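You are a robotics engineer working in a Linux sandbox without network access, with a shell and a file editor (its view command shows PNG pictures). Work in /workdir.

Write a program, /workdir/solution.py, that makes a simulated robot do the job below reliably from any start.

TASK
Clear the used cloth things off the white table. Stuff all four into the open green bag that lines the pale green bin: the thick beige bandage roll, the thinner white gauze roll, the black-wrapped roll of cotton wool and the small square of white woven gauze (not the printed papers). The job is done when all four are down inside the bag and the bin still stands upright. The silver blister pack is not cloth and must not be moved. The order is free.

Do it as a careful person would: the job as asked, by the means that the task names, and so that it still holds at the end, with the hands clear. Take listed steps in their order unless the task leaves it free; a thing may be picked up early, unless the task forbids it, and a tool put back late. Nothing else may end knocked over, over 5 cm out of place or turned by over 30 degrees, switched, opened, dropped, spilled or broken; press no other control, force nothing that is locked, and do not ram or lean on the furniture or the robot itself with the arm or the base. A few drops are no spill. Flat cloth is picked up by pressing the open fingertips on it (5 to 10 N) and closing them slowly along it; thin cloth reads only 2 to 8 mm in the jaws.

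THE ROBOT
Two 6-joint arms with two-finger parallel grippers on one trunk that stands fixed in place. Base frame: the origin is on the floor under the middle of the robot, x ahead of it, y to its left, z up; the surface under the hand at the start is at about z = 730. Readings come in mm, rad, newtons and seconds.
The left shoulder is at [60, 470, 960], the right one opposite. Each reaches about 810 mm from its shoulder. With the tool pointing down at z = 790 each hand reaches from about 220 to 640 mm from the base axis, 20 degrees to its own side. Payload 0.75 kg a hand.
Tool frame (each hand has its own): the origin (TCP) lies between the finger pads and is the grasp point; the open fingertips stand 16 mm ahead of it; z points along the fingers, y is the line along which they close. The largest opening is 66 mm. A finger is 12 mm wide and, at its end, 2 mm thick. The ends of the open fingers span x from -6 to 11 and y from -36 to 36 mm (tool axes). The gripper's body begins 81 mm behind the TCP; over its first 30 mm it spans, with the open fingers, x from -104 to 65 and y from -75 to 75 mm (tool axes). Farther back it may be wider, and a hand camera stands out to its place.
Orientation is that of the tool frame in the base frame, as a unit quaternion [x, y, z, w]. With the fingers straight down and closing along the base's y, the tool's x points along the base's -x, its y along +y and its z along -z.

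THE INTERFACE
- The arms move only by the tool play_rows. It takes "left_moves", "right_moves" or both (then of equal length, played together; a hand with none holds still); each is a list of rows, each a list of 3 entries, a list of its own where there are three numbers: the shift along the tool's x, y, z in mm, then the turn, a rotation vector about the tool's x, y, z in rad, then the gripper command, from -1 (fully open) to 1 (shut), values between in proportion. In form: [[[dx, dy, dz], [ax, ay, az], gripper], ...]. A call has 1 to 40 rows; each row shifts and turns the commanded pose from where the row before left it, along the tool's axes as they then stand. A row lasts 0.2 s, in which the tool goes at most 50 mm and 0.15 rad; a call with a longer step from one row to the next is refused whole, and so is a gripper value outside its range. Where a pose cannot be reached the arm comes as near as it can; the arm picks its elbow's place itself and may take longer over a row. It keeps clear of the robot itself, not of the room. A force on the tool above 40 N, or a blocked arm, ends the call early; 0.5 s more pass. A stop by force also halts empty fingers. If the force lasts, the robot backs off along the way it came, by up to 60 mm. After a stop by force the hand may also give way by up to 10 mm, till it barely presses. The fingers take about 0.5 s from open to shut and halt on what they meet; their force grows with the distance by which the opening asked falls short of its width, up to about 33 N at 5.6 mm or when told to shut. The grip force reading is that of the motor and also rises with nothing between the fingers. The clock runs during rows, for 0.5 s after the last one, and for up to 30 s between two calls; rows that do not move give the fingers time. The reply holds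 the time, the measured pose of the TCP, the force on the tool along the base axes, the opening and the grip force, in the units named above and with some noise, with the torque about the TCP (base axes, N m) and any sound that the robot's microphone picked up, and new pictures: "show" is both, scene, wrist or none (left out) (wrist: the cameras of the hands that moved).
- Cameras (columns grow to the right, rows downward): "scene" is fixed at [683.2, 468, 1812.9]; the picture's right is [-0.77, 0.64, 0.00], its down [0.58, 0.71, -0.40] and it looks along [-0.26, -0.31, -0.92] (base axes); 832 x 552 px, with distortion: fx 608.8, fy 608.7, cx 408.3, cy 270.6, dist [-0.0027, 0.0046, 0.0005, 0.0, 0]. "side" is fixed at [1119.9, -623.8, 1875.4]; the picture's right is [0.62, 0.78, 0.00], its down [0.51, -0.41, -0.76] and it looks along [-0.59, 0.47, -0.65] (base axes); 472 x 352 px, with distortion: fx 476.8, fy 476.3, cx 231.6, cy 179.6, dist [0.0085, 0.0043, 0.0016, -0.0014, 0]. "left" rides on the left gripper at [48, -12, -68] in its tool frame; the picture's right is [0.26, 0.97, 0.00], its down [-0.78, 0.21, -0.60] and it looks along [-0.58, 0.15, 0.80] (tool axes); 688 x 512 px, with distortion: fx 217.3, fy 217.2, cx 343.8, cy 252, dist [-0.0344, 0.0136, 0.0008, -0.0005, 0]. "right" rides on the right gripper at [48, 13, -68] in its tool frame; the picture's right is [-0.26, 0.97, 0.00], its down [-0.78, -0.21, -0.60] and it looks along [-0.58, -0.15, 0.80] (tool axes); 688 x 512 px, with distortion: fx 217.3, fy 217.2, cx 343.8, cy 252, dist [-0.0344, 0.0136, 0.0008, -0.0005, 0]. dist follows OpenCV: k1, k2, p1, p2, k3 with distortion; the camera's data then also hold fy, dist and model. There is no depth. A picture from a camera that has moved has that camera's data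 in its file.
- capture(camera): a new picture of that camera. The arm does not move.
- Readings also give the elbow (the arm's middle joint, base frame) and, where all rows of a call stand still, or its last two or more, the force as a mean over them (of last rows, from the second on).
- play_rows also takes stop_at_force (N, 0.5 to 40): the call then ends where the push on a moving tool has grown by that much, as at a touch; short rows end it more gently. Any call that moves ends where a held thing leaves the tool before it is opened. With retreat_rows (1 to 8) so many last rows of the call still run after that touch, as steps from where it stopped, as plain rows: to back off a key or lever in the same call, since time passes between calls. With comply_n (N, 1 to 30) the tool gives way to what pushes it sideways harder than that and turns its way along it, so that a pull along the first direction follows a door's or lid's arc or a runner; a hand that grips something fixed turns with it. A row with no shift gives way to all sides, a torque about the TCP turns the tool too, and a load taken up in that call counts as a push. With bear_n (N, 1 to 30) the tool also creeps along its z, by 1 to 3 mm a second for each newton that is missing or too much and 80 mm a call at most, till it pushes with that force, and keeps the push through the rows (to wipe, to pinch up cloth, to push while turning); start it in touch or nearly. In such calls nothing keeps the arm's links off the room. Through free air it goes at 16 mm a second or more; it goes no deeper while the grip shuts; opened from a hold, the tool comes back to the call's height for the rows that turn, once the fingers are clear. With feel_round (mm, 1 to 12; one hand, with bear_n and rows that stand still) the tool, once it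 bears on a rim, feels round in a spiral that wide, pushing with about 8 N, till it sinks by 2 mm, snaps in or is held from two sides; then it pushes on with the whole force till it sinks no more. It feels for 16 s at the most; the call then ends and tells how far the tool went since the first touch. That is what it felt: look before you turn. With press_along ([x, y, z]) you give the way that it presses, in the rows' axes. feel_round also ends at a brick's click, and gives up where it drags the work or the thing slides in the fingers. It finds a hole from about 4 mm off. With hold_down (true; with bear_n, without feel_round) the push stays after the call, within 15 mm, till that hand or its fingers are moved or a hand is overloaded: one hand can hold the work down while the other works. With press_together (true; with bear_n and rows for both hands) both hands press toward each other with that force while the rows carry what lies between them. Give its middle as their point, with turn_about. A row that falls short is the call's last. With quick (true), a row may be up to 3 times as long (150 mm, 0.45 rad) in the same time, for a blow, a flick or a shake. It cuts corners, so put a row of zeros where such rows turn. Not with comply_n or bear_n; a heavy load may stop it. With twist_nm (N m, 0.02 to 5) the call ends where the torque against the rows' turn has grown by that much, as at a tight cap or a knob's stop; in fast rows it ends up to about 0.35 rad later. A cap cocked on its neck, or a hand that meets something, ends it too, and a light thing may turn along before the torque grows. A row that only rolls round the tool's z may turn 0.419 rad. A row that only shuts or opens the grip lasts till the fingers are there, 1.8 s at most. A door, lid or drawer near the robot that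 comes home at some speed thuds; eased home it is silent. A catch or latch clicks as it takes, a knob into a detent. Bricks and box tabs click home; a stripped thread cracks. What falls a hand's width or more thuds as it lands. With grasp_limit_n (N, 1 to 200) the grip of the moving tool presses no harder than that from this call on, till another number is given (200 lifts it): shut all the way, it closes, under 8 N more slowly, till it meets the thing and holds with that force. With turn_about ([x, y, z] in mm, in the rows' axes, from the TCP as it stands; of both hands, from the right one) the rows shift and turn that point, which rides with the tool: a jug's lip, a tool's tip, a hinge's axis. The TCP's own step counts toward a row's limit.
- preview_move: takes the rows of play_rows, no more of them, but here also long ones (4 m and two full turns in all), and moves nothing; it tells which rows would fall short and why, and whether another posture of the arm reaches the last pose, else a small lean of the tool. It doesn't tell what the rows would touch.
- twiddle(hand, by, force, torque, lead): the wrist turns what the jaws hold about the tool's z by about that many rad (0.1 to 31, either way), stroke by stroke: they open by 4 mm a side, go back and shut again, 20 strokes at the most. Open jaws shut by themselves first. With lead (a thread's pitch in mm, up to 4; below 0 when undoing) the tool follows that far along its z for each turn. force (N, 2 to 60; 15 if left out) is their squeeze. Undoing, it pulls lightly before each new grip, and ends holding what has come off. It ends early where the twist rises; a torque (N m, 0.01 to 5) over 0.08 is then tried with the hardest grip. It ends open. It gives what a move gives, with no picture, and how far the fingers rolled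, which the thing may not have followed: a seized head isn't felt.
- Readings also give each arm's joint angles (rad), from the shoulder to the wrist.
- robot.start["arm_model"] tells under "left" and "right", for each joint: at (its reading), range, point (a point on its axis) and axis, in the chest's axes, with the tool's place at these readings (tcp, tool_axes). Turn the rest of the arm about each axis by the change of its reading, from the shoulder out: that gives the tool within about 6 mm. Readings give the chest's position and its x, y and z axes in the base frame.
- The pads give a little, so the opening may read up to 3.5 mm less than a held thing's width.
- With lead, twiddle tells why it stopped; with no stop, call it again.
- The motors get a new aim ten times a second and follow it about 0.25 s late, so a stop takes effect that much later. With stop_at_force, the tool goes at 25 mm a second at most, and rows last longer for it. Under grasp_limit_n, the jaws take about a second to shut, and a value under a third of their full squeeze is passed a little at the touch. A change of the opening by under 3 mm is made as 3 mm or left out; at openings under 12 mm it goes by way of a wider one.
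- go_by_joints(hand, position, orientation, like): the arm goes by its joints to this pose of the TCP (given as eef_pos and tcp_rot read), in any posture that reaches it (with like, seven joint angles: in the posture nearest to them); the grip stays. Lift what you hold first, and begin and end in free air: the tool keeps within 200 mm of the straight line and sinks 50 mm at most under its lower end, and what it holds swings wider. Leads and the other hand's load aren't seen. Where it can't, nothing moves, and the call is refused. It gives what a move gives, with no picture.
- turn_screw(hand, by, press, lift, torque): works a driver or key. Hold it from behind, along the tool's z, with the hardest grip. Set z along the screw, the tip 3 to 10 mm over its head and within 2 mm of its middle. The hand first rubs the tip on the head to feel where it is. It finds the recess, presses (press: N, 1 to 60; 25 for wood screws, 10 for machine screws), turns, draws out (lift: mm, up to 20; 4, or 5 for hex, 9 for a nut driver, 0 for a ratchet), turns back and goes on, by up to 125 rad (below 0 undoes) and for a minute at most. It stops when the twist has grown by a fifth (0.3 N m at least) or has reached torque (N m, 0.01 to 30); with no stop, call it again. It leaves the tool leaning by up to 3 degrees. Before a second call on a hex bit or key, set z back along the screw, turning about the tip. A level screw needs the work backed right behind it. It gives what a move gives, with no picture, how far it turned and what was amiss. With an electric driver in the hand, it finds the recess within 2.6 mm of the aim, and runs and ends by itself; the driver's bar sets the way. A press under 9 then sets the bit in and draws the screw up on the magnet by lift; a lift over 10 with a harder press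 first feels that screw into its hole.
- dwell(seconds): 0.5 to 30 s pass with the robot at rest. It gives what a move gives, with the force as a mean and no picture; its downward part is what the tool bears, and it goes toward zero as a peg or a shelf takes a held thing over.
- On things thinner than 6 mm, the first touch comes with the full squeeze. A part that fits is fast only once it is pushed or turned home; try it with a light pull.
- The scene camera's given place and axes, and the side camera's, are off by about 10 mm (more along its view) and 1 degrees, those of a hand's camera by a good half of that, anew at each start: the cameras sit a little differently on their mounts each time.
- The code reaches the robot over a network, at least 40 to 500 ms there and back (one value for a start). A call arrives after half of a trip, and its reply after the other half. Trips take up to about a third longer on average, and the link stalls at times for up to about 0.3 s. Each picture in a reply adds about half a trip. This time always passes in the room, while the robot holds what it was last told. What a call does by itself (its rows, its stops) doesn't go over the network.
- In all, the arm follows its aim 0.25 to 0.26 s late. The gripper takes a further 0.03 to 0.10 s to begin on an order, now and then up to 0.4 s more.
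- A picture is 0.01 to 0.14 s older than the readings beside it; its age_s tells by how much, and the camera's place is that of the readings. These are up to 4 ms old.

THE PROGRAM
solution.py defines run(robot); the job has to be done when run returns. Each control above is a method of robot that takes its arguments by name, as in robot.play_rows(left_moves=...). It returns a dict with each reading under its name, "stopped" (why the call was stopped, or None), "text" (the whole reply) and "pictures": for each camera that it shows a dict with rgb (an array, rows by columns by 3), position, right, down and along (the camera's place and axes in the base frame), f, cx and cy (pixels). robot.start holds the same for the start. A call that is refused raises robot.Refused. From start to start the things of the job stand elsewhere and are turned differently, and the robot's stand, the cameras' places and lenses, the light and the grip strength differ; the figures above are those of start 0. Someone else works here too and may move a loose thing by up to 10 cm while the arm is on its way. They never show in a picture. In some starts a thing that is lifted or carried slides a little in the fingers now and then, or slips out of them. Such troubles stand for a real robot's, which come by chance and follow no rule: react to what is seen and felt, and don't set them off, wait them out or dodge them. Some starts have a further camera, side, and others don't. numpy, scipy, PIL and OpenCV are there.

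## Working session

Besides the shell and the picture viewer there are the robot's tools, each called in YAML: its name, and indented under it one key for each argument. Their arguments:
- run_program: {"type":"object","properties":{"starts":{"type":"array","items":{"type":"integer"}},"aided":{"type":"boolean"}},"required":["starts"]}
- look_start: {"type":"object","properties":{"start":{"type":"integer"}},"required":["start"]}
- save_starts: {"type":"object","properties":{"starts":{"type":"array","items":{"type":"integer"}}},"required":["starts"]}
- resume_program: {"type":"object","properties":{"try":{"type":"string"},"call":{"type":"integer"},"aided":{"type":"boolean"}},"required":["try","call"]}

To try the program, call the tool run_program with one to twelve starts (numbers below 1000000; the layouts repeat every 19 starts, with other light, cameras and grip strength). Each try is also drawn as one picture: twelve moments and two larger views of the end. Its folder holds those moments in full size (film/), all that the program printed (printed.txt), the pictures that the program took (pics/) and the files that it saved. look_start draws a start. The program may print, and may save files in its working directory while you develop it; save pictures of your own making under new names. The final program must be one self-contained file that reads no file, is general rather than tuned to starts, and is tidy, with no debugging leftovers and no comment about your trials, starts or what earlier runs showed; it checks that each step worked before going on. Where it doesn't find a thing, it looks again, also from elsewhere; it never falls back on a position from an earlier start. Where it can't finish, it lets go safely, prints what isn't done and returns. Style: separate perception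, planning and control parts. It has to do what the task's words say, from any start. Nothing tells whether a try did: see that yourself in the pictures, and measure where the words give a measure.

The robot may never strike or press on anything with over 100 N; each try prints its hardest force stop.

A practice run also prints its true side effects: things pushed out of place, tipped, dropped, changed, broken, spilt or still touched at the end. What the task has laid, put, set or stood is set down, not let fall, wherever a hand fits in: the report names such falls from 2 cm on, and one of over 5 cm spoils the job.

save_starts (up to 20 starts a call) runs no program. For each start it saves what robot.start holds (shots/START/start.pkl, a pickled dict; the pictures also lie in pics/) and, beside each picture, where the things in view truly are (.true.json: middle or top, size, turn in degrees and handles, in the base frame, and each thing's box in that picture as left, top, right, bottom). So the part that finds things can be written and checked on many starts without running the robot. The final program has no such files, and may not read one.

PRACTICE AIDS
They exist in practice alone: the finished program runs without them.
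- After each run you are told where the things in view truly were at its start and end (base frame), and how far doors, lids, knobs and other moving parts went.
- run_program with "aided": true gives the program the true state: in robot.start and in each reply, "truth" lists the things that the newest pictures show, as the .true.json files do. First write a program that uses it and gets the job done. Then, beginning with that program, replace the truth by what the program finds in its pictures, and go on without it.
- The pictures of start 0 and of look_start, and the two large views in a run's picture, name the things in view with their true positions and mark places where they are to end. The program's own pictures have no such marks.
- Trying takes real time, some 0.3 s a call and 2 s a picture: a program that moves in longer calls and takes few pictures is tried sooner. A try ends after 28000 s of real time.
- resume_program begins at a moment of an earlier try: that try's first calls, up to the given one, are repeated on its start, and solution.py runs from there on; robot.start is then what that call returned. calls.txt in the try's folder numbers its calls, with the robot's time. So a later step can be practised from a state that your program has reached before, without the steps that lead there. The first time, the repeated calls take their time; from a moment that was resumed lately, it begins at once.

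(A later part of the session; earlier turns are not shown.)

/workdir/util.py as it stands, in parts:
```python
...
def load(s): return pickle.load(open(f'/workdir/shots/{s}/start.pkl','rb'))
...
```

View /workdir/v/a.png

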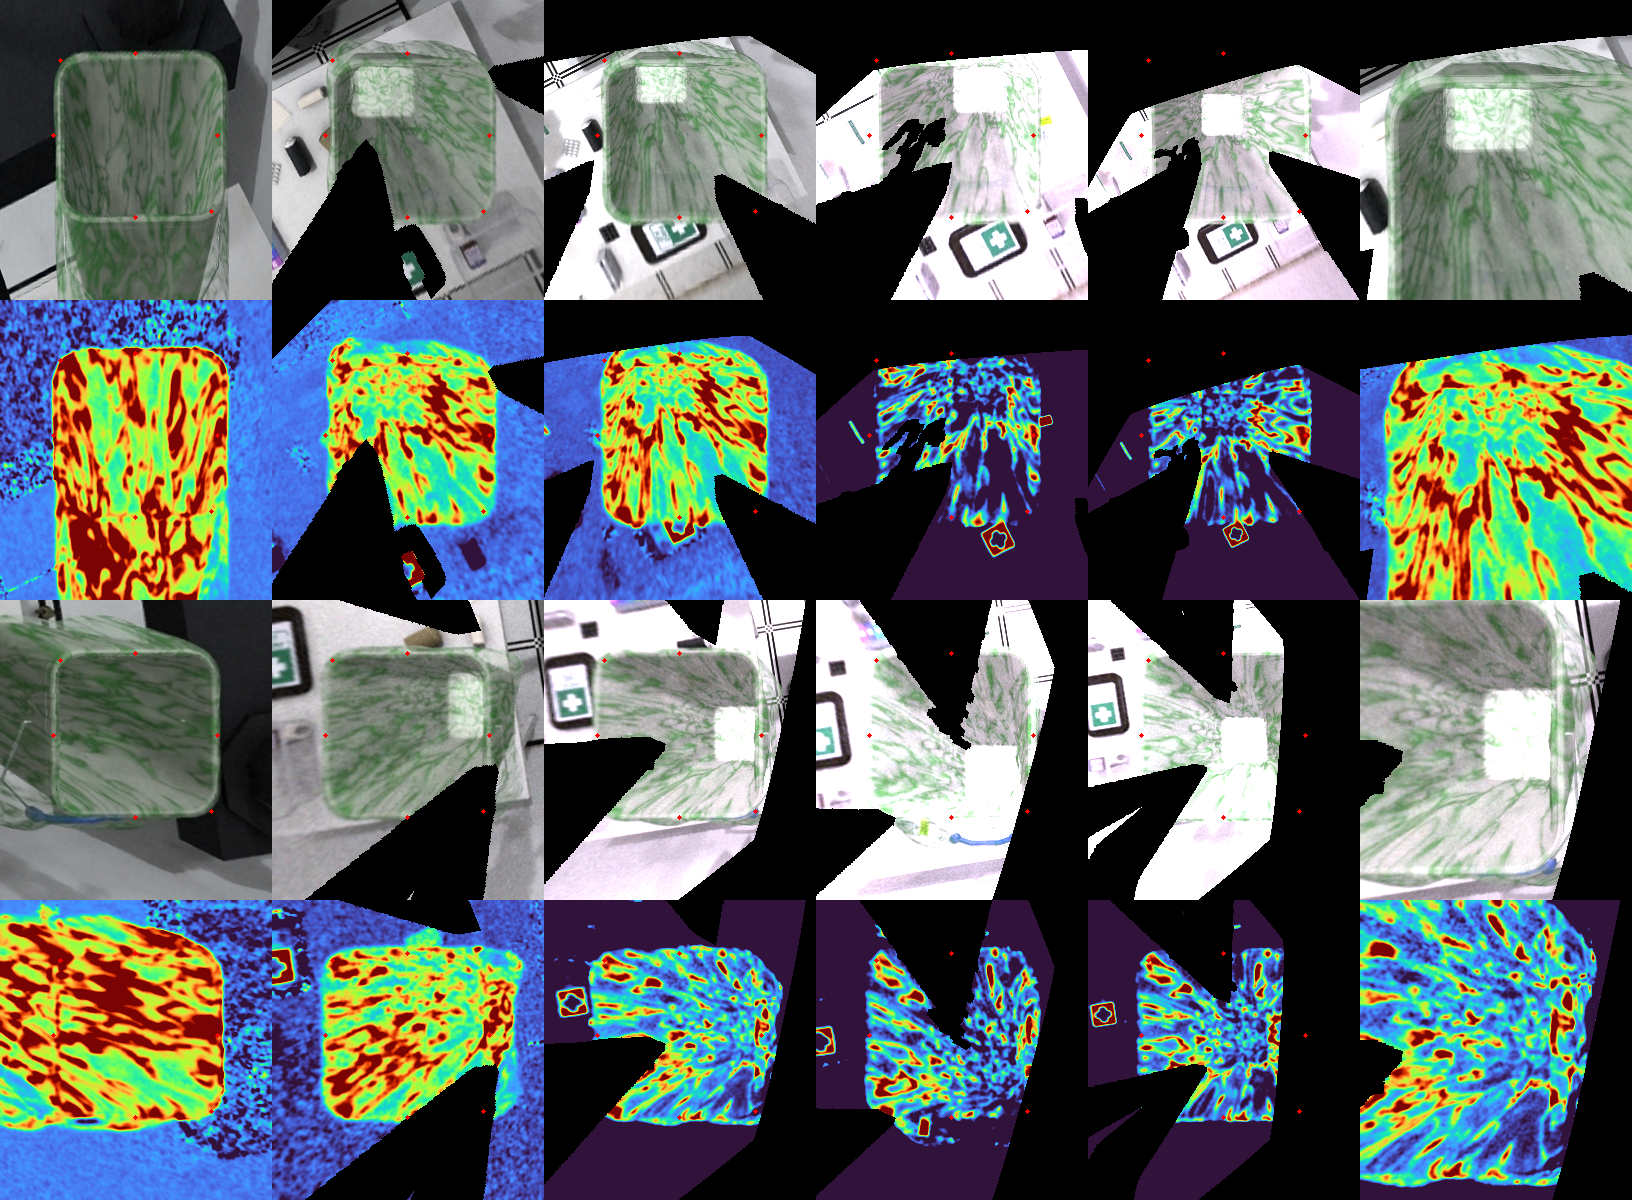

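```bash
cd /workdir && ls && cat src/1_geometry.py && cat build.py
```

```text
build.py
grid.py
kin.py
lib.py
mont.py
pics
reg.py
runs
shots
solution.py
src
start0
summ.py
t1.py
t2.py
t3.py
t4.py
t5.py
t6.py
t7.py
t8.py
util.py
v
"""Clear three cloth rolls and a gauze square off a table into a lined bin.

Lengths are in mm, angles in rad, places in the base frame.  The parts:

  Geometry    the arms' kinematics and the shapes of the things
  Perception  calibrates cameras and arms on the table, finds the bin and the things
  Planning    grasps, places of release and paths that keep clear of the bin
  Control     moves a hand along a path and works its fingers
  Task        picks and stows one thing after another, and checks each step
"""
from dataclasses import dataclass
from itertools import product

import cv2
import numpy as np
from scipy import optimize, sparse
from scipy.spatial.transform import Rotation

# ======================================================================== Geometry

HANDS = ("left", "right")
TABLE_Z = 730.0
UP = np.array([0.0, 0.0, 1.0])
FULL_OPENING = 66.0
TIP_AHEAD = 16.0


def rotation(vector):
    return Rotation.from_rotvec(vector).as_matrix()


def rotation_vector(matrix):
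    return Rotation.from_matrix(matrix).as_rotvec()


def turn(axis, angle):
    """Rotation matrices about the x (0), y (1) or z (2) axis, for one angle or an array of them."""
    cos, sin = np.cos(angle), np.sin(angle)
    i, j = (axis + 1) % 3, (axis + 2) % 3
    matrix = np.zeros(np.shape(angle) + (3, 3))
    matrix[..., axis, axis] = 1
    matrix[..., i, i], matrix[..., j, j] = cos, cos
    matrix[..., i, j], matrix[..., j, i] = -sin, sin
    return matrix


def heading(angle):
    return turn(2, angle)[..., 0]


def downward(azimuth, lean=0.0, twist=0.0):
    """Tool axes: fingers down, leaning towards an azimuth, then twisted about themselves."""
    return turn(2, azimuth) @ turn(1, np.pi - lean) @ turn(2, twist)


def grid(*axes):
    """Every combination of the given values, as one array for each axis."""
    return np.array(list(product(*axes)), float).T


class Chain:
    """Kinematics of one arm.  Its angles: waist, shoulder, elbow, forearm roll, wrist pitch, twist."""

    UPPER_ARM = np.array([59.55, 0.0, 300.0])
    FOREARM = 300.0
    WRIST_TO_TCP = 199.7
    LOWEST = np.array([-1.9, -1.2, 0.42, -1.7, 0.25, -2.7])
    HIGHEST = np.array([1.9, 1.17, 2.7, 1.7, 2.1, 2.7])

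    def __init__(self, hand, start):
        self.hand = hand
        model = start["arm_model"][hand]
        self.shoulder = np.add(start["chest position"], model["point"][1])
        side = np.sign(model["axis"][0][2])
        self.signs = np.array([side, 1, 1, side, 1, side])

    def angles(self, reading):
        return np.delete(reading[f"{self.hand}_joint angles"], 2) * self.signs

    def azimuth(self, point):
        offset = np.asarray(point)[..., :2] - self.shoulder[:2]
        return np.arctan2(offset[..., 1], offset[..., 0])

    def links(self, angles):
        """Origin and axes of upper arm, forearm and tool, for one posture or an array of them."""
        q = np.moveaxis(angles, -1, 0)
        upper = turn(2, q[0]) @ turn(1, q[1])
        fore = upper @ turn(1, q[2])
        tool = fore @ turn(2, q[3]) @ turn(1, q[4]) @ turn(2, q[5])
        elbow = self.shoulder + upper @ self.UPPER_ARM
        tcp = elbow + self.FOREARM * fore[..., 2] + self.WRIST_TO_TCP * tool[..., 2]
        return (np.broadcast_to(self.shoulder, elbow.shape), upper), (elbow, fore), (tcp, tool)

    def tool(self, angles):
        return self.links(angles)[2]

    def solve(self, tcp, axes):
        """The elbow-up postures for these tool poses; the arm points at those that are too far."""
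        wrist = tcp - self.WRIST_TO_TCP * axes[..., 2] - self.shoulder
        upper, crook = np.linalg.norm(self.UPPER_ARM), np.arctan2(self.UPPER_ARM[0], self.UPPER_ARM[2])
        span = np.linalg.norm(wrist, axis=-1)
        bend = np.arccos(np.clip((span**2 - upper**2 - self.FOREARM**2) / (2 * upper * self.FOREARM), -1, 1))
        waist = np.arctan2(wrist[..., 1], wrist[..., 0])
        shoulder = (np.arccos(wrist[..., 2] / span) - crook
                    - np.arctan2(self.FOREARM * np.sin(bend), upper + self.FOREARM * np.cos(bend)))
        elbow = bend + crook
        rest = np.swapaxes(turn(2, waist) @ turn(1, shoulder + elbow), -1, -2) @ axes
        return np.stack([waist, shoulder, elbow, np.arctan2(rest[..., 1, 2], rest[..., 0, 2]),
                         np.arccos(np.clip(rest[..., 2, 2], -1, 1)),
                         np.arctan2(rest[..., 2, 1], -rest[..., 2, 0])], -1)

    def allows(self, angles, slack=0.0):
        """Whether postures keep off the joints' ends, the stretched elbow and the straight wrist."""
        return np.all((angles > self.LOWEST - slack) & (angles < self.HIGHEST + slack), axis=-1)

import glob,sys
src=''.join(open(f).read() for f in sorted(glob.glob('/workdir/src/[0-9]*.py'))).rstrip('\n')+'\n'
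open('/workdir/lib.py','w').write(src)
if len(sys.argv)>1:
    open('/workdir/solution.py','w').write(src+('' if sys.argv[1]=='final' else '\n\n'+open(sys.argv[1]).read()))
```

```bash
cd /workdir && cat src/2_calib.py && cat t5.py && cat util.py kin.py && cat solution.py | head -120
```

```text
# ======================================================================== Perception

class TableGrid:
    """Square cells over a part of the table; rows run along x and columns along y."""

    def __init__(self, low, high, cell=1.0):
        self.low, self.cell = np.asarray(low, float), cell
        self.xy = np.stack(np.meshgrid(np.arange(low[0], high[0], cell), np.arange(low[1], high[1], cell),
                                       indexing="ij"), -1)

    def points(self, height):
        return np.dstack([self.xy, np.full(self.xy.shape[:2], height)])

    def place(self, pixels):
        return self.low + np.asarray(pixels, float)[..., ::-1] * self.cell


class View:
    """A picture with its lens and the best known pose of its camera."""

    def __init__(self, camera, picture):
        self.camera = camera
        self.rgb = np.ascontiguousarray(picture["rgb"], np.uint8)
        self.focal = np.array([picture["f"], picture.get("fy", picture["f"])])
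        self.centre = np.array([picture["cx"], picture["cy"]])
        self.distortion = np.array(picture.get("dist", np.zeros(5)), float)
        self.position = np.array(picture["position"], float)
        self.axes = Rotation.from_matrix(np.array([picture[k] for k in ("right", "down", "along")]).T).as_matrix()
        self.given = self.position, self.axes
        self.angles = self.opening = None
        self.fingers = np.zeros(self.rgb.shape[:2], bool)

    def project(self, points):
        local = (points - self.position) @ self.axes
        x, y = np.moveaxis(np.clip(local[..., :2] / np.maximum(local[..., 2:], 1e-3), -3, 3), -1, 0)
        k1, k2, p1, p2, k3 = self.distortion
        r2 = x * x + y * y
        gain = 1 + r2 * (k1 + r2 * (k2 + r2 * k3))
        bent = np.stack([x * gain + 2 * p1 * x * y + p2 * (r2 + 2 * x * x),
                         y * gain + 2 * p2 * x * y + p1 * (r2 + 2 * y * y)], -1)
        return bent * self.focal + self.centre

    def rays(self, pixels):
        """Directions in the camera's own axes."""
        bent = ((np.asarray(pixels, float) - self.centre) / self.focal).reshape(-1, 1, 2)
        flat = cv2.undistortPointsIter(bent, np.eye(3), self.distortion, None, None, (3, 30, 1e-8))[:, 0]
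        return np.column_stack([flat, np.ones(len(flat))])

    def at_height(self, rays, height):
        ways = rays @ self.axes.T
        return self.position + ways * (height - self.position[2]) / ways[:, 2:]

    def sample(self, image, points):
        """An image's values at a 2-D array of points, and whether each point is in view."""
        pixels = self.project(points).astype(np.float32)
        column, row = pixels[..., 0], pixels[..., 1]
        free = np.uint8(~self.fingers)
        free[:2] = free[-2:] = free[:, :2] = free[:, -2:] = 0
        return (cv2.remap(image, column, row, cv2.INTER_LINEAR, borderMode=cv2.BORDER_REPLICATE),
                cv2.remap(free, column, row, cv2.INTER_NEAREST) > 0)

    def brightness(self):
        """Grey values, as a share of the bright surfaces' value."""
        grey = cv2.GaussianBlur(self.rgb.mean(2, dtype=np.float32), (0, 0), 0.7)
        return grey / max(float(np.percentile(grey[~self.fingers], 88)), 1.0)


class Landmarks:
    """Marks on the table in one view, described as seen from straight above."""

    AREA = TableGrid((200, -650), (950, 650), 1.25)
    FINDER = cv2.SIFT_create(contrastThreshold=0.015)

    def __init__(self, view):
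        self.view = view
        points = self.AREA.points(TABLE_Z)
        top, seen = view.sample(view.brightness(), points)
        seen &= np.linalg.norm(self.AREA.xy - view.position[:2], axis=-1) < 3 * (view.position[2] - TABLE_Z)
        top = np.uint8(np.clip(top * 190, 0, 255))
        found = self.FINDER.detect(top, cv2.erode(np.uint8(seen), np.ones((7, 7))))
        upright = [cv2.KeyPoint(*k.pt, k.size, 0, k.response, k.octave) for k in {k.pt: k for k in found}.values()]
        upright, self.looks = self.FINDER.compute(top, upright)
        self.rays = np.zeros((0, 3))
        if upright:
            places = self.AREA.place([k.pt for k in upright])
            self.rays = view.rays(view.project(np.column_stack([places, np.full(len(places), TABLE_Z)])))

    def match(self, other, within):
        """Ray pairs of the marks that both views show in one plane, less than `within` apart."""
        if min(len(self.rays), len(other.rays)) < 8:
            return None
        mine, theirs = (side.view.at_height(side.rays, TABLE_Z)[:, :2] for side in (self, other))
        near = np.uint8(np.linalg.norm(mine[:, None] - theirs, axis=-1) < within + 30)
        pairs = np.array([(two[0].queryIdx, two[0].trainIdx)
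                          for two in cv2.BFMatcher().knnMatch(self.looks, other.looks, k=2, mask=near)
                          if len(two) == 2 and two[0].distance < min(0.8 * two[1].distance, 260)], int).reshape(-1, 2)
        pairs = pairs[np.linalg.norm(mine[pairs[:, 0]] - theirs[pairs[:, 1]], axis=1) < within]
        if len(pairs) < 8:
            return None
        _, agree = cv2.findHomography(mine[pairs[:, 0]], theirs[pairs[:, 1]], cv2.RANSAC, 2.0)
        if agree is None or agree.sum() < 8:
            return None
        pairs = pairs[agree.ravel() > 0]
        pairs = pairs[np.unique(np.linspace(0, len(pairs) - 1, 50).astype(int))]
        return self.rays[pairs[:, 0]], other.rays[pairs[:, 1]]


def finger_mask(brightness):
    """The dark shapes that rise from the foot of a hand camera's picture."""
    dark = cv2.morphologyEx(np.uint8(brightness < 0.42), cv2.MORPH_OPEN, np.ones((3, 3)))
    dark[:150] = 0
    _, labels = cv2.connectedComponents(dark)
    return np.isin(labels, np.setdiff1d(labels[-40], 0))


def fingertip_pixels(brightness, expected):
    """The leading corners of the two open fingers, searched for round their expected pixels."""
    rows, columns = np.nonzero(finger_mask(brightness))
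    corners = []
    for (column, row), inward in zip(expected, (1, -1)):
        near = np.hypot(columns - column, rows - row) < 60
        if not near.any():
            return None
        best = np.argmax(inward * columns[near] - 1.3 * rows[near])
        corner = np.float32([[columns[near][best], rows[near][best]]])
        corners.append(cv2.cornerSubPix(np.clip(brightness, 0.25, 0.6), corner, (5, 5), (-1, -1), (3, 30, 0.01))[0])
    return np.array(corners) if np.abs(np.array(corners) - expected).max() < 50 else None


class Calibration:
    """Finds where the cameras and the hands truly are by making all pictures agree on the table.

    Unknowns, in blocks of six: each fixed camera's pose, each arm's joint offsets, each hand
    camera's seat on its mount, and the play that is left over in each picture from a hand.
    """

    FIXED_SPREAD = np.array([10, 10, 14, 0.015, 0.015, 0.015])
    JOINT_SPREAD = np.radians([1.5, 1.5, 2, 3, 4, 4])
    MOUNT_SPREAD = np.array([5, 5, 6, 0.01, 0.01, 0.01])
    PLAY_SPREAD = np.array([1.6, 1.6, 1.6, 0.006, 0.006, 0.006])
    TIP_CORNERS = np.array([[5.0, -33.0, TIP_AHEAD], [5.0, 33.0, TIP_AHEAD]])

    def __init__(self, chains):
        self.chains = chains
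        self.values, self.spreads = {}, {}
        self.mounts, self.open_views, self.tip_rays = {}, {hand: [] for hand in HANDS}, {}
        self.marks, self.anchors, self.matches = [], [], {}
        for hand in HANDS:
            self._declare(("joints", hand), self.JOINT_SPREAD)
            self._declare(("mount", hand), self.MOUNT_SPREAD)

    def _declare(self, key, spread):
        self.values.setdefault(key, np.zeros(6))
        self.spreads[key] = spread

    def joint_offsets(self, hand):
        return self.values["joints", hand]

    def view(self, camera, reading):
        """A view of a reading's picture, posed as well as the calibration so far can tell."""
        view = View(camera, reading["pictures"][camera])
        if camera in HANDS:
            view.angles, view.opening = self.chains[camera].angles(reading), reading[f"{camera}_opening"]
            view.fingers = cv2.dilate(np.uint8(finger_mask(view.brightness())), np.ones((7, 7))) > 0
            tcp, axes = self.chains[camera].tool(view.angles)
            self.mounts.setdefault(camera, ((view.position - tcp) @ axes, axes.T @ view.axes))
            self._declare(view, self.PLAY_SPREAD)
        else:
            self._declare(camera, self.FIXED_SPREAD)
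        view.position, view.axes = self._pose(view, self._unknowns(view))
        return view

    def add(self, view, anchor=False):
        """Ties a view to the anchor views and the latest one; an anchor stays for all later views."""
        marks = Landmarks(view)
        for other in self.anchors + [last for last in self.marks[-1:] if last not in self.anchors]:
            rays = marks.match(other, 130 if anchor else 25)
            if rays:
                self.matches[view, other.view] = rays
        self.marks.append(marks)
        if anchor:
            self.anchors.append(marks)
            if view.camera in HANDS and view.opening > FULL_OPENING - 1.5:
                self._find_fingertips(view)

    def _find_fingertips(self, view):
        self.open_views[view.camera].append(view.brightness())
        tcp, axes = self.chains[view.camera].tool(view.angles)
        local = (tcp + self.TIP_CORNERS @ axes.T - view.given[0]) @ view.given[1]
        expected = local[:, :2] / local[:, 2:] * view.focal + view.centre
        pixels = fingertip_pixels(np.max(self.open_views[view.camera], 0), expected)
        if pixels is not None:
            self.tip_rays[view.camera] = view.rays(pixels)

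    @staticmethod
    def _keys(view):
        return [("joints", view.camera), ("mount", view.camera), view] if view.camera in HANDS else [view.camera]

    def _unknowns(self, view):
        return np.concatenate([self.values[key] for key in self._keys(view)])

    def _seat(self, hand, error):
        place, axes = self.mounts[hand]
        return place + error[..., :3], rotation(error[..., 3:]) @ axes

    def _tool(self, view, unknowns):
        tcp, axes = self.chains[view.camera].tool(view.angles + unknowns[..., :6])
        return tcp + unknowns[..., 12:15], rotation(unknowns[..., 15:]) @ axes

    def _pose(self, view, unknowns):
        if view.camera not in HANDS:
            return view.given[0] + unknowns[..., :3], rotation(unknowns[..., 3:]) @ view.given[1]
        tcp, axes = self._tool(view, unknowns)
        place, seat = self._seat(view.camera, unknowns[..., 6:12])
        return tcp + (axes @ place[..., None])[..., 0], axes @ seat

    def true_tool(self, view):
        """Where the hand truly was when it took this view."""
        return self._tool(view, self._unknowns(view))

    def _tip_misfit(self, hand, error):
        place, axes = self._seat(hand, error)
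        local = (self.TIP_CORNERS - place) @ axes
        return (local[:, :2] / local[:, 2:] - self.tip_rays[hand][:, :2]).ravel() / 0.003

    @staticmethod
    def _mark_misfit(positions, ways, focals):
        """How far apart pairs of rays meet the table, in pixels."""
        reach = ways * (TABLE_Z - positions[..., 2:]) / ways[..., 2:]
        ends, pixel_size = positions + reach, np.linalg.norm(reach, axis=-1) / focals
        return (ends[0] - ends[1])[:, :2] / np.hypot(*pixel_size)[:, None]

    def _mark_equations(self, views, tolerance):
        """Weighted misfits of all matched marks, and their slopes by the views' poses."""
        index = np.array([np.concatenate([np.full(len(rays[0]), views.index(pair[side]))
                                          for pair, rays in self.matches.items()]) for side in (0, 1)])
        ways = np.array([np.concatenate([rays[side] @ pair[side].axes.T for pair, rays in self.matches.items()])
                         for side in (0, 1)])
        positions = np.array([view.position for view in views])[index]
        focals = np.array([view.focal[0] for view in views])[index]
        misfit = self._mark_misfit(positions, ways, focals)
        slopes = np.zeros(misfit.shape + (2, 6))
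        for side, k in product((0, 1), range(6)):
            nudged, step = [positions.copy(), ways.copy()], np.eye(3)[k % 3] * 1e-5
            nudged[k // 3][side] += step if k < 3 else np.cross(step, ways[side])
            slopes[:, :, side, k] = (self._mark_misfit(*nudged, focals) - misfit) / 1e-5
        weight = 0.7 / np.sqrt(1 + (misfit**2).sum(1) / tolerance**2)
        columns = np.broadcast_to(6 * index.T[:, None, :, None] + np.arange(6), slopes.shape)
        matrix = sparse.csr_matrix(((slopes * weight[:, None, None, None]).ravel(), columns.ravel(),
                                    np.arange(0, slopes.size + 1, 12)), shape=(misfit.size, 6 * len(views)))
        return matrix, (misfit * weight[:, None]).ravel()

    def solve(self, tolerance=4.0):
        """Gauss-Newton steps that heed ever smaller misfits only, so that false matches drop out."""
        views = [marks.view for marks in self.marks]
        keys = list(dict.fromkeys(key for view in views for key in self._keys(view)))
        block = {key: np.arange(6 * i, 6 * i + 6) for i, key in enumerate(keys)}
        stiffness = np.concatenate([self.spreads[key] for key in keys])**-2.0
        while tolerance > 0.25:
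            normal, gradient = np.diag(stiffness), stiffness * np.concatenate([self.values[key] for key in keys])
            if self.matches:
                by_unknowns = np.zeros((6 * len(views), 6 * len(keys)))
                for i, view in enumerate(views):
                    unknowns = self._unknowns(view)
                    position, axes = self._pose(view, unknowns + 1e-5 * np.eye(len(unknowns)))
                    change = np.hstack([position - view.position, rotation_vector(axes @ view.axes.T)])
                    by_unknowns[6 * i:6 * i + 6, np.concatenate([block[k] for k in self._keys(view)])] = change.T / 1e-5
                slopes, misfit = self._mark_equations(views, max(tolerance, 0.6))
                normal += by_unknowns.T @ ((slopes.T @ slopes) @ by_unknowns)
                gradient += by_unknowns.T @ (slopes.T @ misfit)
            for hand in self.tip_rays:
                error, rows = self.values["mount", hand], block["mount", hand]
                slopes = optimize.approx_fprime(error, lambda e: self._tip_misfit(hand, e), 1e-6)
                normal[np.ix_(rows, rows)] += slopes.T @ slopes
                gradient[rows] += slopes.T @ self._tip_misfit(hand, error)
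            step = np.linalg.solve(normal, gradient)
            for key in keys:
                self.values[key] = self.values[key] - step[block[key]]
            for view in views:
                view.position, view.axes = self._pose(view, self._unknowns(view))
            tolerance *= 0.7

from lib import *
import pickle,glob,time,sys
np.set_printoptions(suppress=True,precision=1,linewidth=200)
for f in sorted(glob.glob('runs/004*/log.pkl')):
    L=pickle.load(open(f,'rb'));st=L[0][1];t=time.process_time()
    ch={h:Chain(h,st) for h in HANDS};cal=Calibration(ch);V=[]
    for c in st['pictures']:
        v=cal.view(c,st);cal.add(v,True);V.append(v)
    cal.solve(40);p0=[v.position.copy() for v in V]
    for i,(h,r) in enumerate(L[1:]):
        v=cal.view(h,r);an=i in(0,3,4,5);cal.add(v,an);V.append(v);cal.solve(20 if an else 4)
    print(f[5:16],'t %.0f'%(time.process_time()-t),[sum(len(m[0]) for k,m in cal.matches.items() if v in k) for v in V],'scene moved',V[0].position-p0[0])
    for h in HANDS:
        vs=[v for v in V if v.camera==h];play=np.array([cal.values[v] for v in vs])
        e=np.array([cal.true_tool(v)[0]-ch[h].tool(v.angles)[0] for v in vs])
        print('  ',h[0],'dq',np.degrees(cal.values['joints',h]),'mnt',cal.values['mount',h][:3],h in cal.tip_rays,'play',np.abs(play[:,:3]).max(0),np.degrees(np.abs(play[:,3:]).max(0)),'e0',e[0],'e',e[-2])
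    pickle.dump((V,{t['name']:t for _,r in L[::-1] for t in r['truth']}),open(f.replace('log','views'),'wb'))
import pickle,json,glob,os,cv2,numpy as np
def load(s): return pickle.load(open(f'/workdir/shots/{s}/start.pkl','rb'))
def truth(s,cam='*'):
    T={}
    for f in glob.glob(f'/workdir/shots/{s}/pics/000_{cam}.true.json'):
        for t in json.load(open(f))['things']: T[t['name']]=t
    return T
def proj(p,X):
    X=np.asarray(X,float)
    R=np.array([p['right'],p['down'],p['along']]);c=(X-p['position'])@R.T
    x=c[...,0]/c[...,2];y=c[...,1]/c[...,2];k1,k2,p1,p2,k3=p['dist'];r2=x*x+y*y
    g=1+k1*r2+k2*r2*r2+k3*r2**3
    return np.stack([p['f']*(x*g+2*p1*x*y+p2*(r2+2*x*x))+p['cx'],p['fy']*(y*g+p1*(r2+2*y*y)+2*p2*x*y)+p['cy']],-1)
def ortho(p,x0,x1,y0,y1,res=1.,z=730):
    xs=np.arange(x0,x1,res);ys=np.arange(y0,y1,res)
    X=np.stack(list(np.meshgrid(xs,ys,indexing='ij'))+[np.full((len(xs),len(ys)),z)],-1)
    uv=proj(p,X).astype(np.float32)
    return cv2.remap(p['rgb'],uv[...,0],uv[...,1],cv2.INTER_CUBIC)
import numpy as np, pickle, time
from scipy.spatial.transform import Rotation as Rot
def Rz(a): c,s=np.cos(a),np.sin(a); return np.array([[c,-s,0],[s,c,0],[0,0,1.]])
def Ry(a): c,s=np.cos(a),np.sin(a); return np.array([[c,0,s],[0,1,0],[-s,0,c]])
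def Rx(a): c,s=np.cos(a),np.sin(a); return np.array([[1,0,0],[0,c,-s],[0,s,c]])
SH={'left':np.array([60,470,960.]),'right':np.array([60,-470,960.])}
def geo(hand,j):
    s=-1 if hand=='left' else 1
    return np.array([s*j[0],j[1],j[3],s*j[4],j[5],s*j[6]])
def fk(hand,q):
    A=Rz(q[0])@Ry(q[1]); el=SH[hand]+A@[59.55,0,300]
    B=A@Ry(q[2]); w=el+B@[0,0,300]
    R=B@Rz(q[3])@Ry(q[4])@Rz(q[5])
    return w+R@[0,0,199.7],R
def pose(r,h): return np.array(r[h+'_eef_pos']),Rot.from_quat(r[h+'_tcp_rot']).as_matrix()
def down(yaw=0,lean=0,roll=0):
    return Rz(np.radians(yaw))@Ry(np.pi-np.radians(lean))@Rz(np.radians(roll))
def rows_to(p0,R0,p1,R1,g,step=30,turn=.12,hold=0):
    rv=Rot.from_matrix(R0.T@R1).as_rotvec()
    n=int(max(1,np.ceil(np.linalg.norm(p1-p0)/step),np.ceil(np.linalg.norm(rv)/turn)))
    rows=[];R=R0
    for i in range(n):
        rows.append([(R.T@(p1-p0)/n).tolist(),(rv/n).tolist(),g]);R=R@Rot.from_rotvec(rv/n).as_matrix()
    return rows+[[[0,0,0],[0,0,0],g]]*hold
import numpy as np, pickle, time
from scipy.spatial.transform import Rotation as Rot
def Rz(a): c,s=np.cos(a),np.sin(a); return np.array([[c,-s,0],[s,c,0],[0,0,1.]])
def Ry(a): c,s=np.cos(a),np.sin(a); return np.array([[c,0,s],[0,1,0],[-s,0,c]])
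def Rx(a): c,s=np.cos(a),np.sin(a); return np.array([[1,0,0],[0,c,-s],[0,s,c]])
SH={'left':np.array([60,470,960.]),'right':np.array([60,-470,960.])}
def geo(hand,j):
    s=-1 if hand=='left' else 1
    return np.array([s*j[0],j[1],j[3],s*j[4],j[5],s*j[6]])
def fk(hand,q):
    A=Rz(q[0])@Ry(q[1]); el=SH[hand]+A@[59.55,0,300]
    B=A@Ry(q[2]); w=el+B@[0,0,300]
    R=B@Rz(q[3])@Ry(q[4])@Rz(q[5])
    return w+R@[0,0,199.7],R
def pose(r,h): return np.array(r[h+'_eef_pos']),Rot.from_quat(r[h+'_tcp_rot']).as_matrix()
def down(yaw=0,lean=0,roll=0):
    return Rz(np.radians(yaw))@Ry(np.pi-np.radians(lean))@Rz(np.radians(roll))
def rows_to(p0,R0,p1,R1,g,step=30,turn=.12,hold=0):
    rv=Rot.from_matrix(R0.T@R1).as_rotvec()
    n=int(max(1,np.ceil(np.linalg.norm(p1-p0)/step),np.ceil(np.linalg.norm(rv)/turn)))
    rows=[];R=R0
    for i in range(n):
        rows.append([(R.T@(p1-p0)/n).tolist(),(rv/n).tolist(),g]);R=R@Rot.from_rotvec(rv/n).as_matrix()
    return rows+[[[0,0,0],[0,0,0],g]]*hold
def run(robot):
    r=robot.start
    log=[('start',r)]
    T={t['name']:t for t in r['truth']}
    cmd={h:pose(r,h) for h in ('left','right')}
    def go(h,p,R,g=-1,show='wrist',**k):
        p=np.array(p,float)
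        r=robot.play_rows(**{h+'_moves':rows_to(*cmd[h],p,R,g,hold=2,step=40)},show=show,**k)
        cmd[h]=(p,R)
        if show!='none': log.append((h,r))
        return r
    b=np.array(T['waste bin']['centre']);d=b-SH['left'];az=np.arctan2(d[1],d[0]);u=np.array([np.cos(az),np.sin(az),0]);v=np.array([-u[1],u[0],0]);b[2]=1120
    go('left',b-80*u-50*v,down(np.degrees(az)-8,18))
    go('left',b-60*u+60*v,down(np.degrees(az)+8,15,20))
    go('left',b*[1,1,0]+[0,0,1050],down(np.degrees(az),0,0))
    go('left',[330,80,1080],down(-55,18))
    go('left',[280,420,1150],down(0),show='none')
    go('right',[330,-280,1080],down(35,10))
    go('right',[340,-140,980],down(50,15))
    s=np.array(T['gauze swab']['centre']);c=np.array(T['cotton wool roll']['centre'])
    go('right',s+[0,0,100],down(45,0,20))
    go('right',s+[0,0,45],down(45,0,20),g=-.4)
    go('right',c+[-40,-20,90],down(40,25,30),show='none')
    go('right',c+[-20,-8,45],down(40,30,30))
    go('right',[330,-250,1080],down(35,10),g=1,show='both')
    pickle.dump(log,open('log.pkl','wb'))
```

View /workdir/start0/pics/000_scene.png

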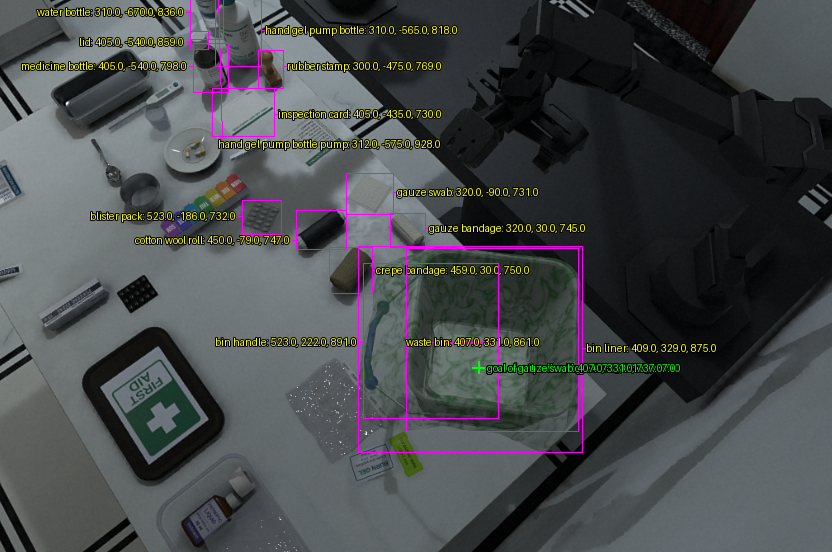

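```bash
cd /workdir && python3 -c "
import pickle
L=pickle.load(open('runs/004_start11/log.pkl','rb'))
for t in L[0][1]['truth']: print(t)
print(L[1][1]['text'])
"; cat grid.py; ls runs/004_start11 runs/004_start11/pics
```

```text
{'name': 'blister pack', 'centre': [440.0, -34.0, 732.0], 'size': [64.0, 59.0, 4.0], 'yaw': 13.0, 'tilt': 0, 'foot_top_z': [730.0, 734.0]}
{'name': 'crepe bandage', 'centre': [509.0, 130.0, 750.0], 'corners': [[541.0, 161.0, 751.0], [467.0, 138.0, 752.0], [479.0, 99.0, 754.0], [553.0, 123.0, 751.0]], 'top_z': 773.0}
{'name': 'waste bin', 'centre': [442.0, 338.0, 861.0], 'size': [230.0, 230.0, 262.0], 'yaw': -92.0, 'tilt': 0, 'foot_top_z': [730.0, 992.0]}
{'name': 'gauze bandage', 'centre': [370.0, 130.0, 745.0], 'corners': [[382.0, 165.0, 741.0], [356.0, 165.0, 748.0], [357.0, 95.0, 741.0], [383.0, 95.0, 741.0]], 'top_z': 759.0}
{'name': 'cotton wool roll', 'centre': [500.0, 21.0, 747.0], 'corners': [[550.0, 33.0, 749.0], [449.0, 32.0, 743.0], [450.0, 7.0, 749.0], [545.0, 4.0, 745.0]], 'top_z': 762.0}
{'name': 'gauze swab', 'centre': [370.0, 10.0, 731.0], 'corners': [[390.0, 55.0, 731.0], [325.0, 30.0, 731.0], [350.0, -35.0, 731.0], [415.0, -10.0, 732.0]], 'top_z': 732.0, 'own_corners': [[350.0, -35.0, 731.0], [415.0, -10.0, 732.0], [390.0, 55.0, 731.0], [325.0, 30.0, 731.0]], 'lies_open': 1.0}
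{'name': 'hand gel pump bottle pump', 'centre': [362.0, -475.0, 928.0], 'handles': [[360.0, -465.0, 935.0]], 'moves': 'slides', 'axis': [0.0, 0.0, -1.0], 'now': -0.0, 'shut_open': [0.0, 13.0]}
{'name': 'lid', 'centre': [360.0, -570.0, 940.0], 'size': [32.0, 32.0, 13.0], 'yaw': 100.0, 'tilt': 0, 'foot_top_z': [933.0, 946.0]}
{'name': 'bin liner', 'centre': [442.0, 336.0, 875.0], 'corners': [[326.0, 465.0, 877.0], [316.0, 162.0, 888.0], [553.0, 154.0, 881.0], [581.0, 446.0, 863.0]], 'top_z': 992.0}
{'name': 'lid', 'centre': [455.0, -440.0, 859.0], 'size': [33.0, 33.0, 20.0], 'yaw': 80.0, 'tilt': 0, 'foot_top_z': [849.0, 869.0]}
{'name': 'bin handle', 'centre': [447.0, 179.0, 891.0], 'handles': [[450.0, 155.0, 882.0]], 'moves': 'turns', 'axis': [-1.0, 0.04, 0.0], 'pivot': [442.0, 338.0, 952.0], 'now': -0.0, 'shut_open': [0.0, 220.0]}
{'name': 'water bottle', 'centre': [360.0, -570.0, 836.0], 'size': [64.0, 64.0, 213.0], 'yaw': 100.0, 'tilt': 0, 'foot_top_z': [730.0, 943.0]}
{'name': 'hand gel pump bottle', 'centre': [360.0, -465.0, 818.0], 'size': [72.0, 72.0, 177.0], 'yaw': 100.0, 'tilt': 0, 'foot_top_z': [730.0, 907.0]}
{'name': 'medicine bottle', 'centre': [455.0, -440.0, 798.0], 'size': [54.0, 54.0, 136.0], 'yaw': 80.0, 'tilt': 0, 'foot_top_z': [730.0, 866.0]}
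{'name': 'rubber stamp', 'centre': [350.0, -375.0, 769.0], 'size': [62.0, 32.0, 78.0], 'yaw': 80.0, 'tilt': 0, 'foot_top_z': [730.0, 808.0], 'handles': [[350.0, -375.0, 791.0]]}
{'name': 'tumbler', 'centre': [450.0, -550.0, 776.0], 'size': [80.0, 78.0, 92.0], 'yaw': 0.0, 'tilt': 0, 'foot_top_z': [730.0, 822.0]}
clock: 2.0
left_eef_pos: [353.3, 316.5, 1117.0]
left_tcp_rot: [0.231, 0.962, -0.035, 0.145]
left_ft_force: [12.0, -8.0, 9.9]
left_mean force: [11.71, -7.21, 9.2]
left_wrist_torque: [0.26, 0.28, 0.03]
left_opening: 65.9
left_grasp_force: 0.0
left_joint angles: [0.483, -0.276, 0.0, 1.703, -0.003, 1.417, 0.01]
left_elbow: [37.9, 481.0, 1265.1]
right_eef_pos: [300.5, -469.2, 1157.2]
right_tcp_rot: [-0.002, 1.0, 0.002, -0.004]
right_ft_force: [1.4, 0.0, 1.1]
right_mean force: [0.59, 0.4, 1.14]
right_wrist_torque: [-0.16, 0.04, -0.03]
right_opening: 65.9
right_grasp_force: 0.1
right_joint angles: [0.0, -0.335, 0.0, 1.588, 0.003, 1.899, -0.002]
right_elbow: [17.0, -470.1, 1263.0]
left joints allow a turn about the tool's z of: [2.967, -2.967]
chest position: [-0.1, -0.1, 960.1]
chest axes: [[1.0, 0.0, 0.0], [0.0, 1.0, 0.0], [0.0, 0.0, 1.0]]
import sys,cv2,numpy as np
out=sys.argv[1];nc=int(sys.argv[2]);sc=float(sys.argv[3]);fs=sys.argv[4:]
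ims=[]
for f in fs:
    im=cv2.imread(f)
    im=np.clip(im*(190/max(40,np.percentile(im,92))),0,255).astype(np.uint8)
    im=cv2.resize(im,(int(688*sc),int(688*sc*im.shape[0]/im.shape[1])),interpolation=cv2.INTER_AREA)
    c=np.zeros((int(512*sc)+2,int(688*sc)+2,3),np.uint8);c[:im.shape[0],:im.shape[1]]=im[:c.shape[0]]
    cv2.putText(c,f.split('/')[-1][:-4],(5,18),0,.6,(0,255,255),1);ims.append(c)
while len(ims)%nc: ims.append(ims[0]*0)
cv2.imwrite(out,np.vstack([np.hstack(ims[i:i+nc]) for i in range(0,len(ims),nc)]))
runs/004_start11:
calls.txt
film
film.png
log.pkl
pics
printed.txt
solution.py
views.pkl

runs/004_start11/pics:
000_left.json
000_left.png
000_right.json
000_right.png
000_scene.json
000_scene.png
000_side.json
000_side.png
001_left.json
001_left.png
002_left.json
002_left.png
003_left.json
003_left.png
005_left.json
005_left.png
008_right.json
008_right.png
009_right.json
009_right.png
010_right.json
010_right.png
012_right.json
012_right.png
014_right.json
014_right.png
015_right.json
015_right.png
015_scene.json
015_scene.png
```

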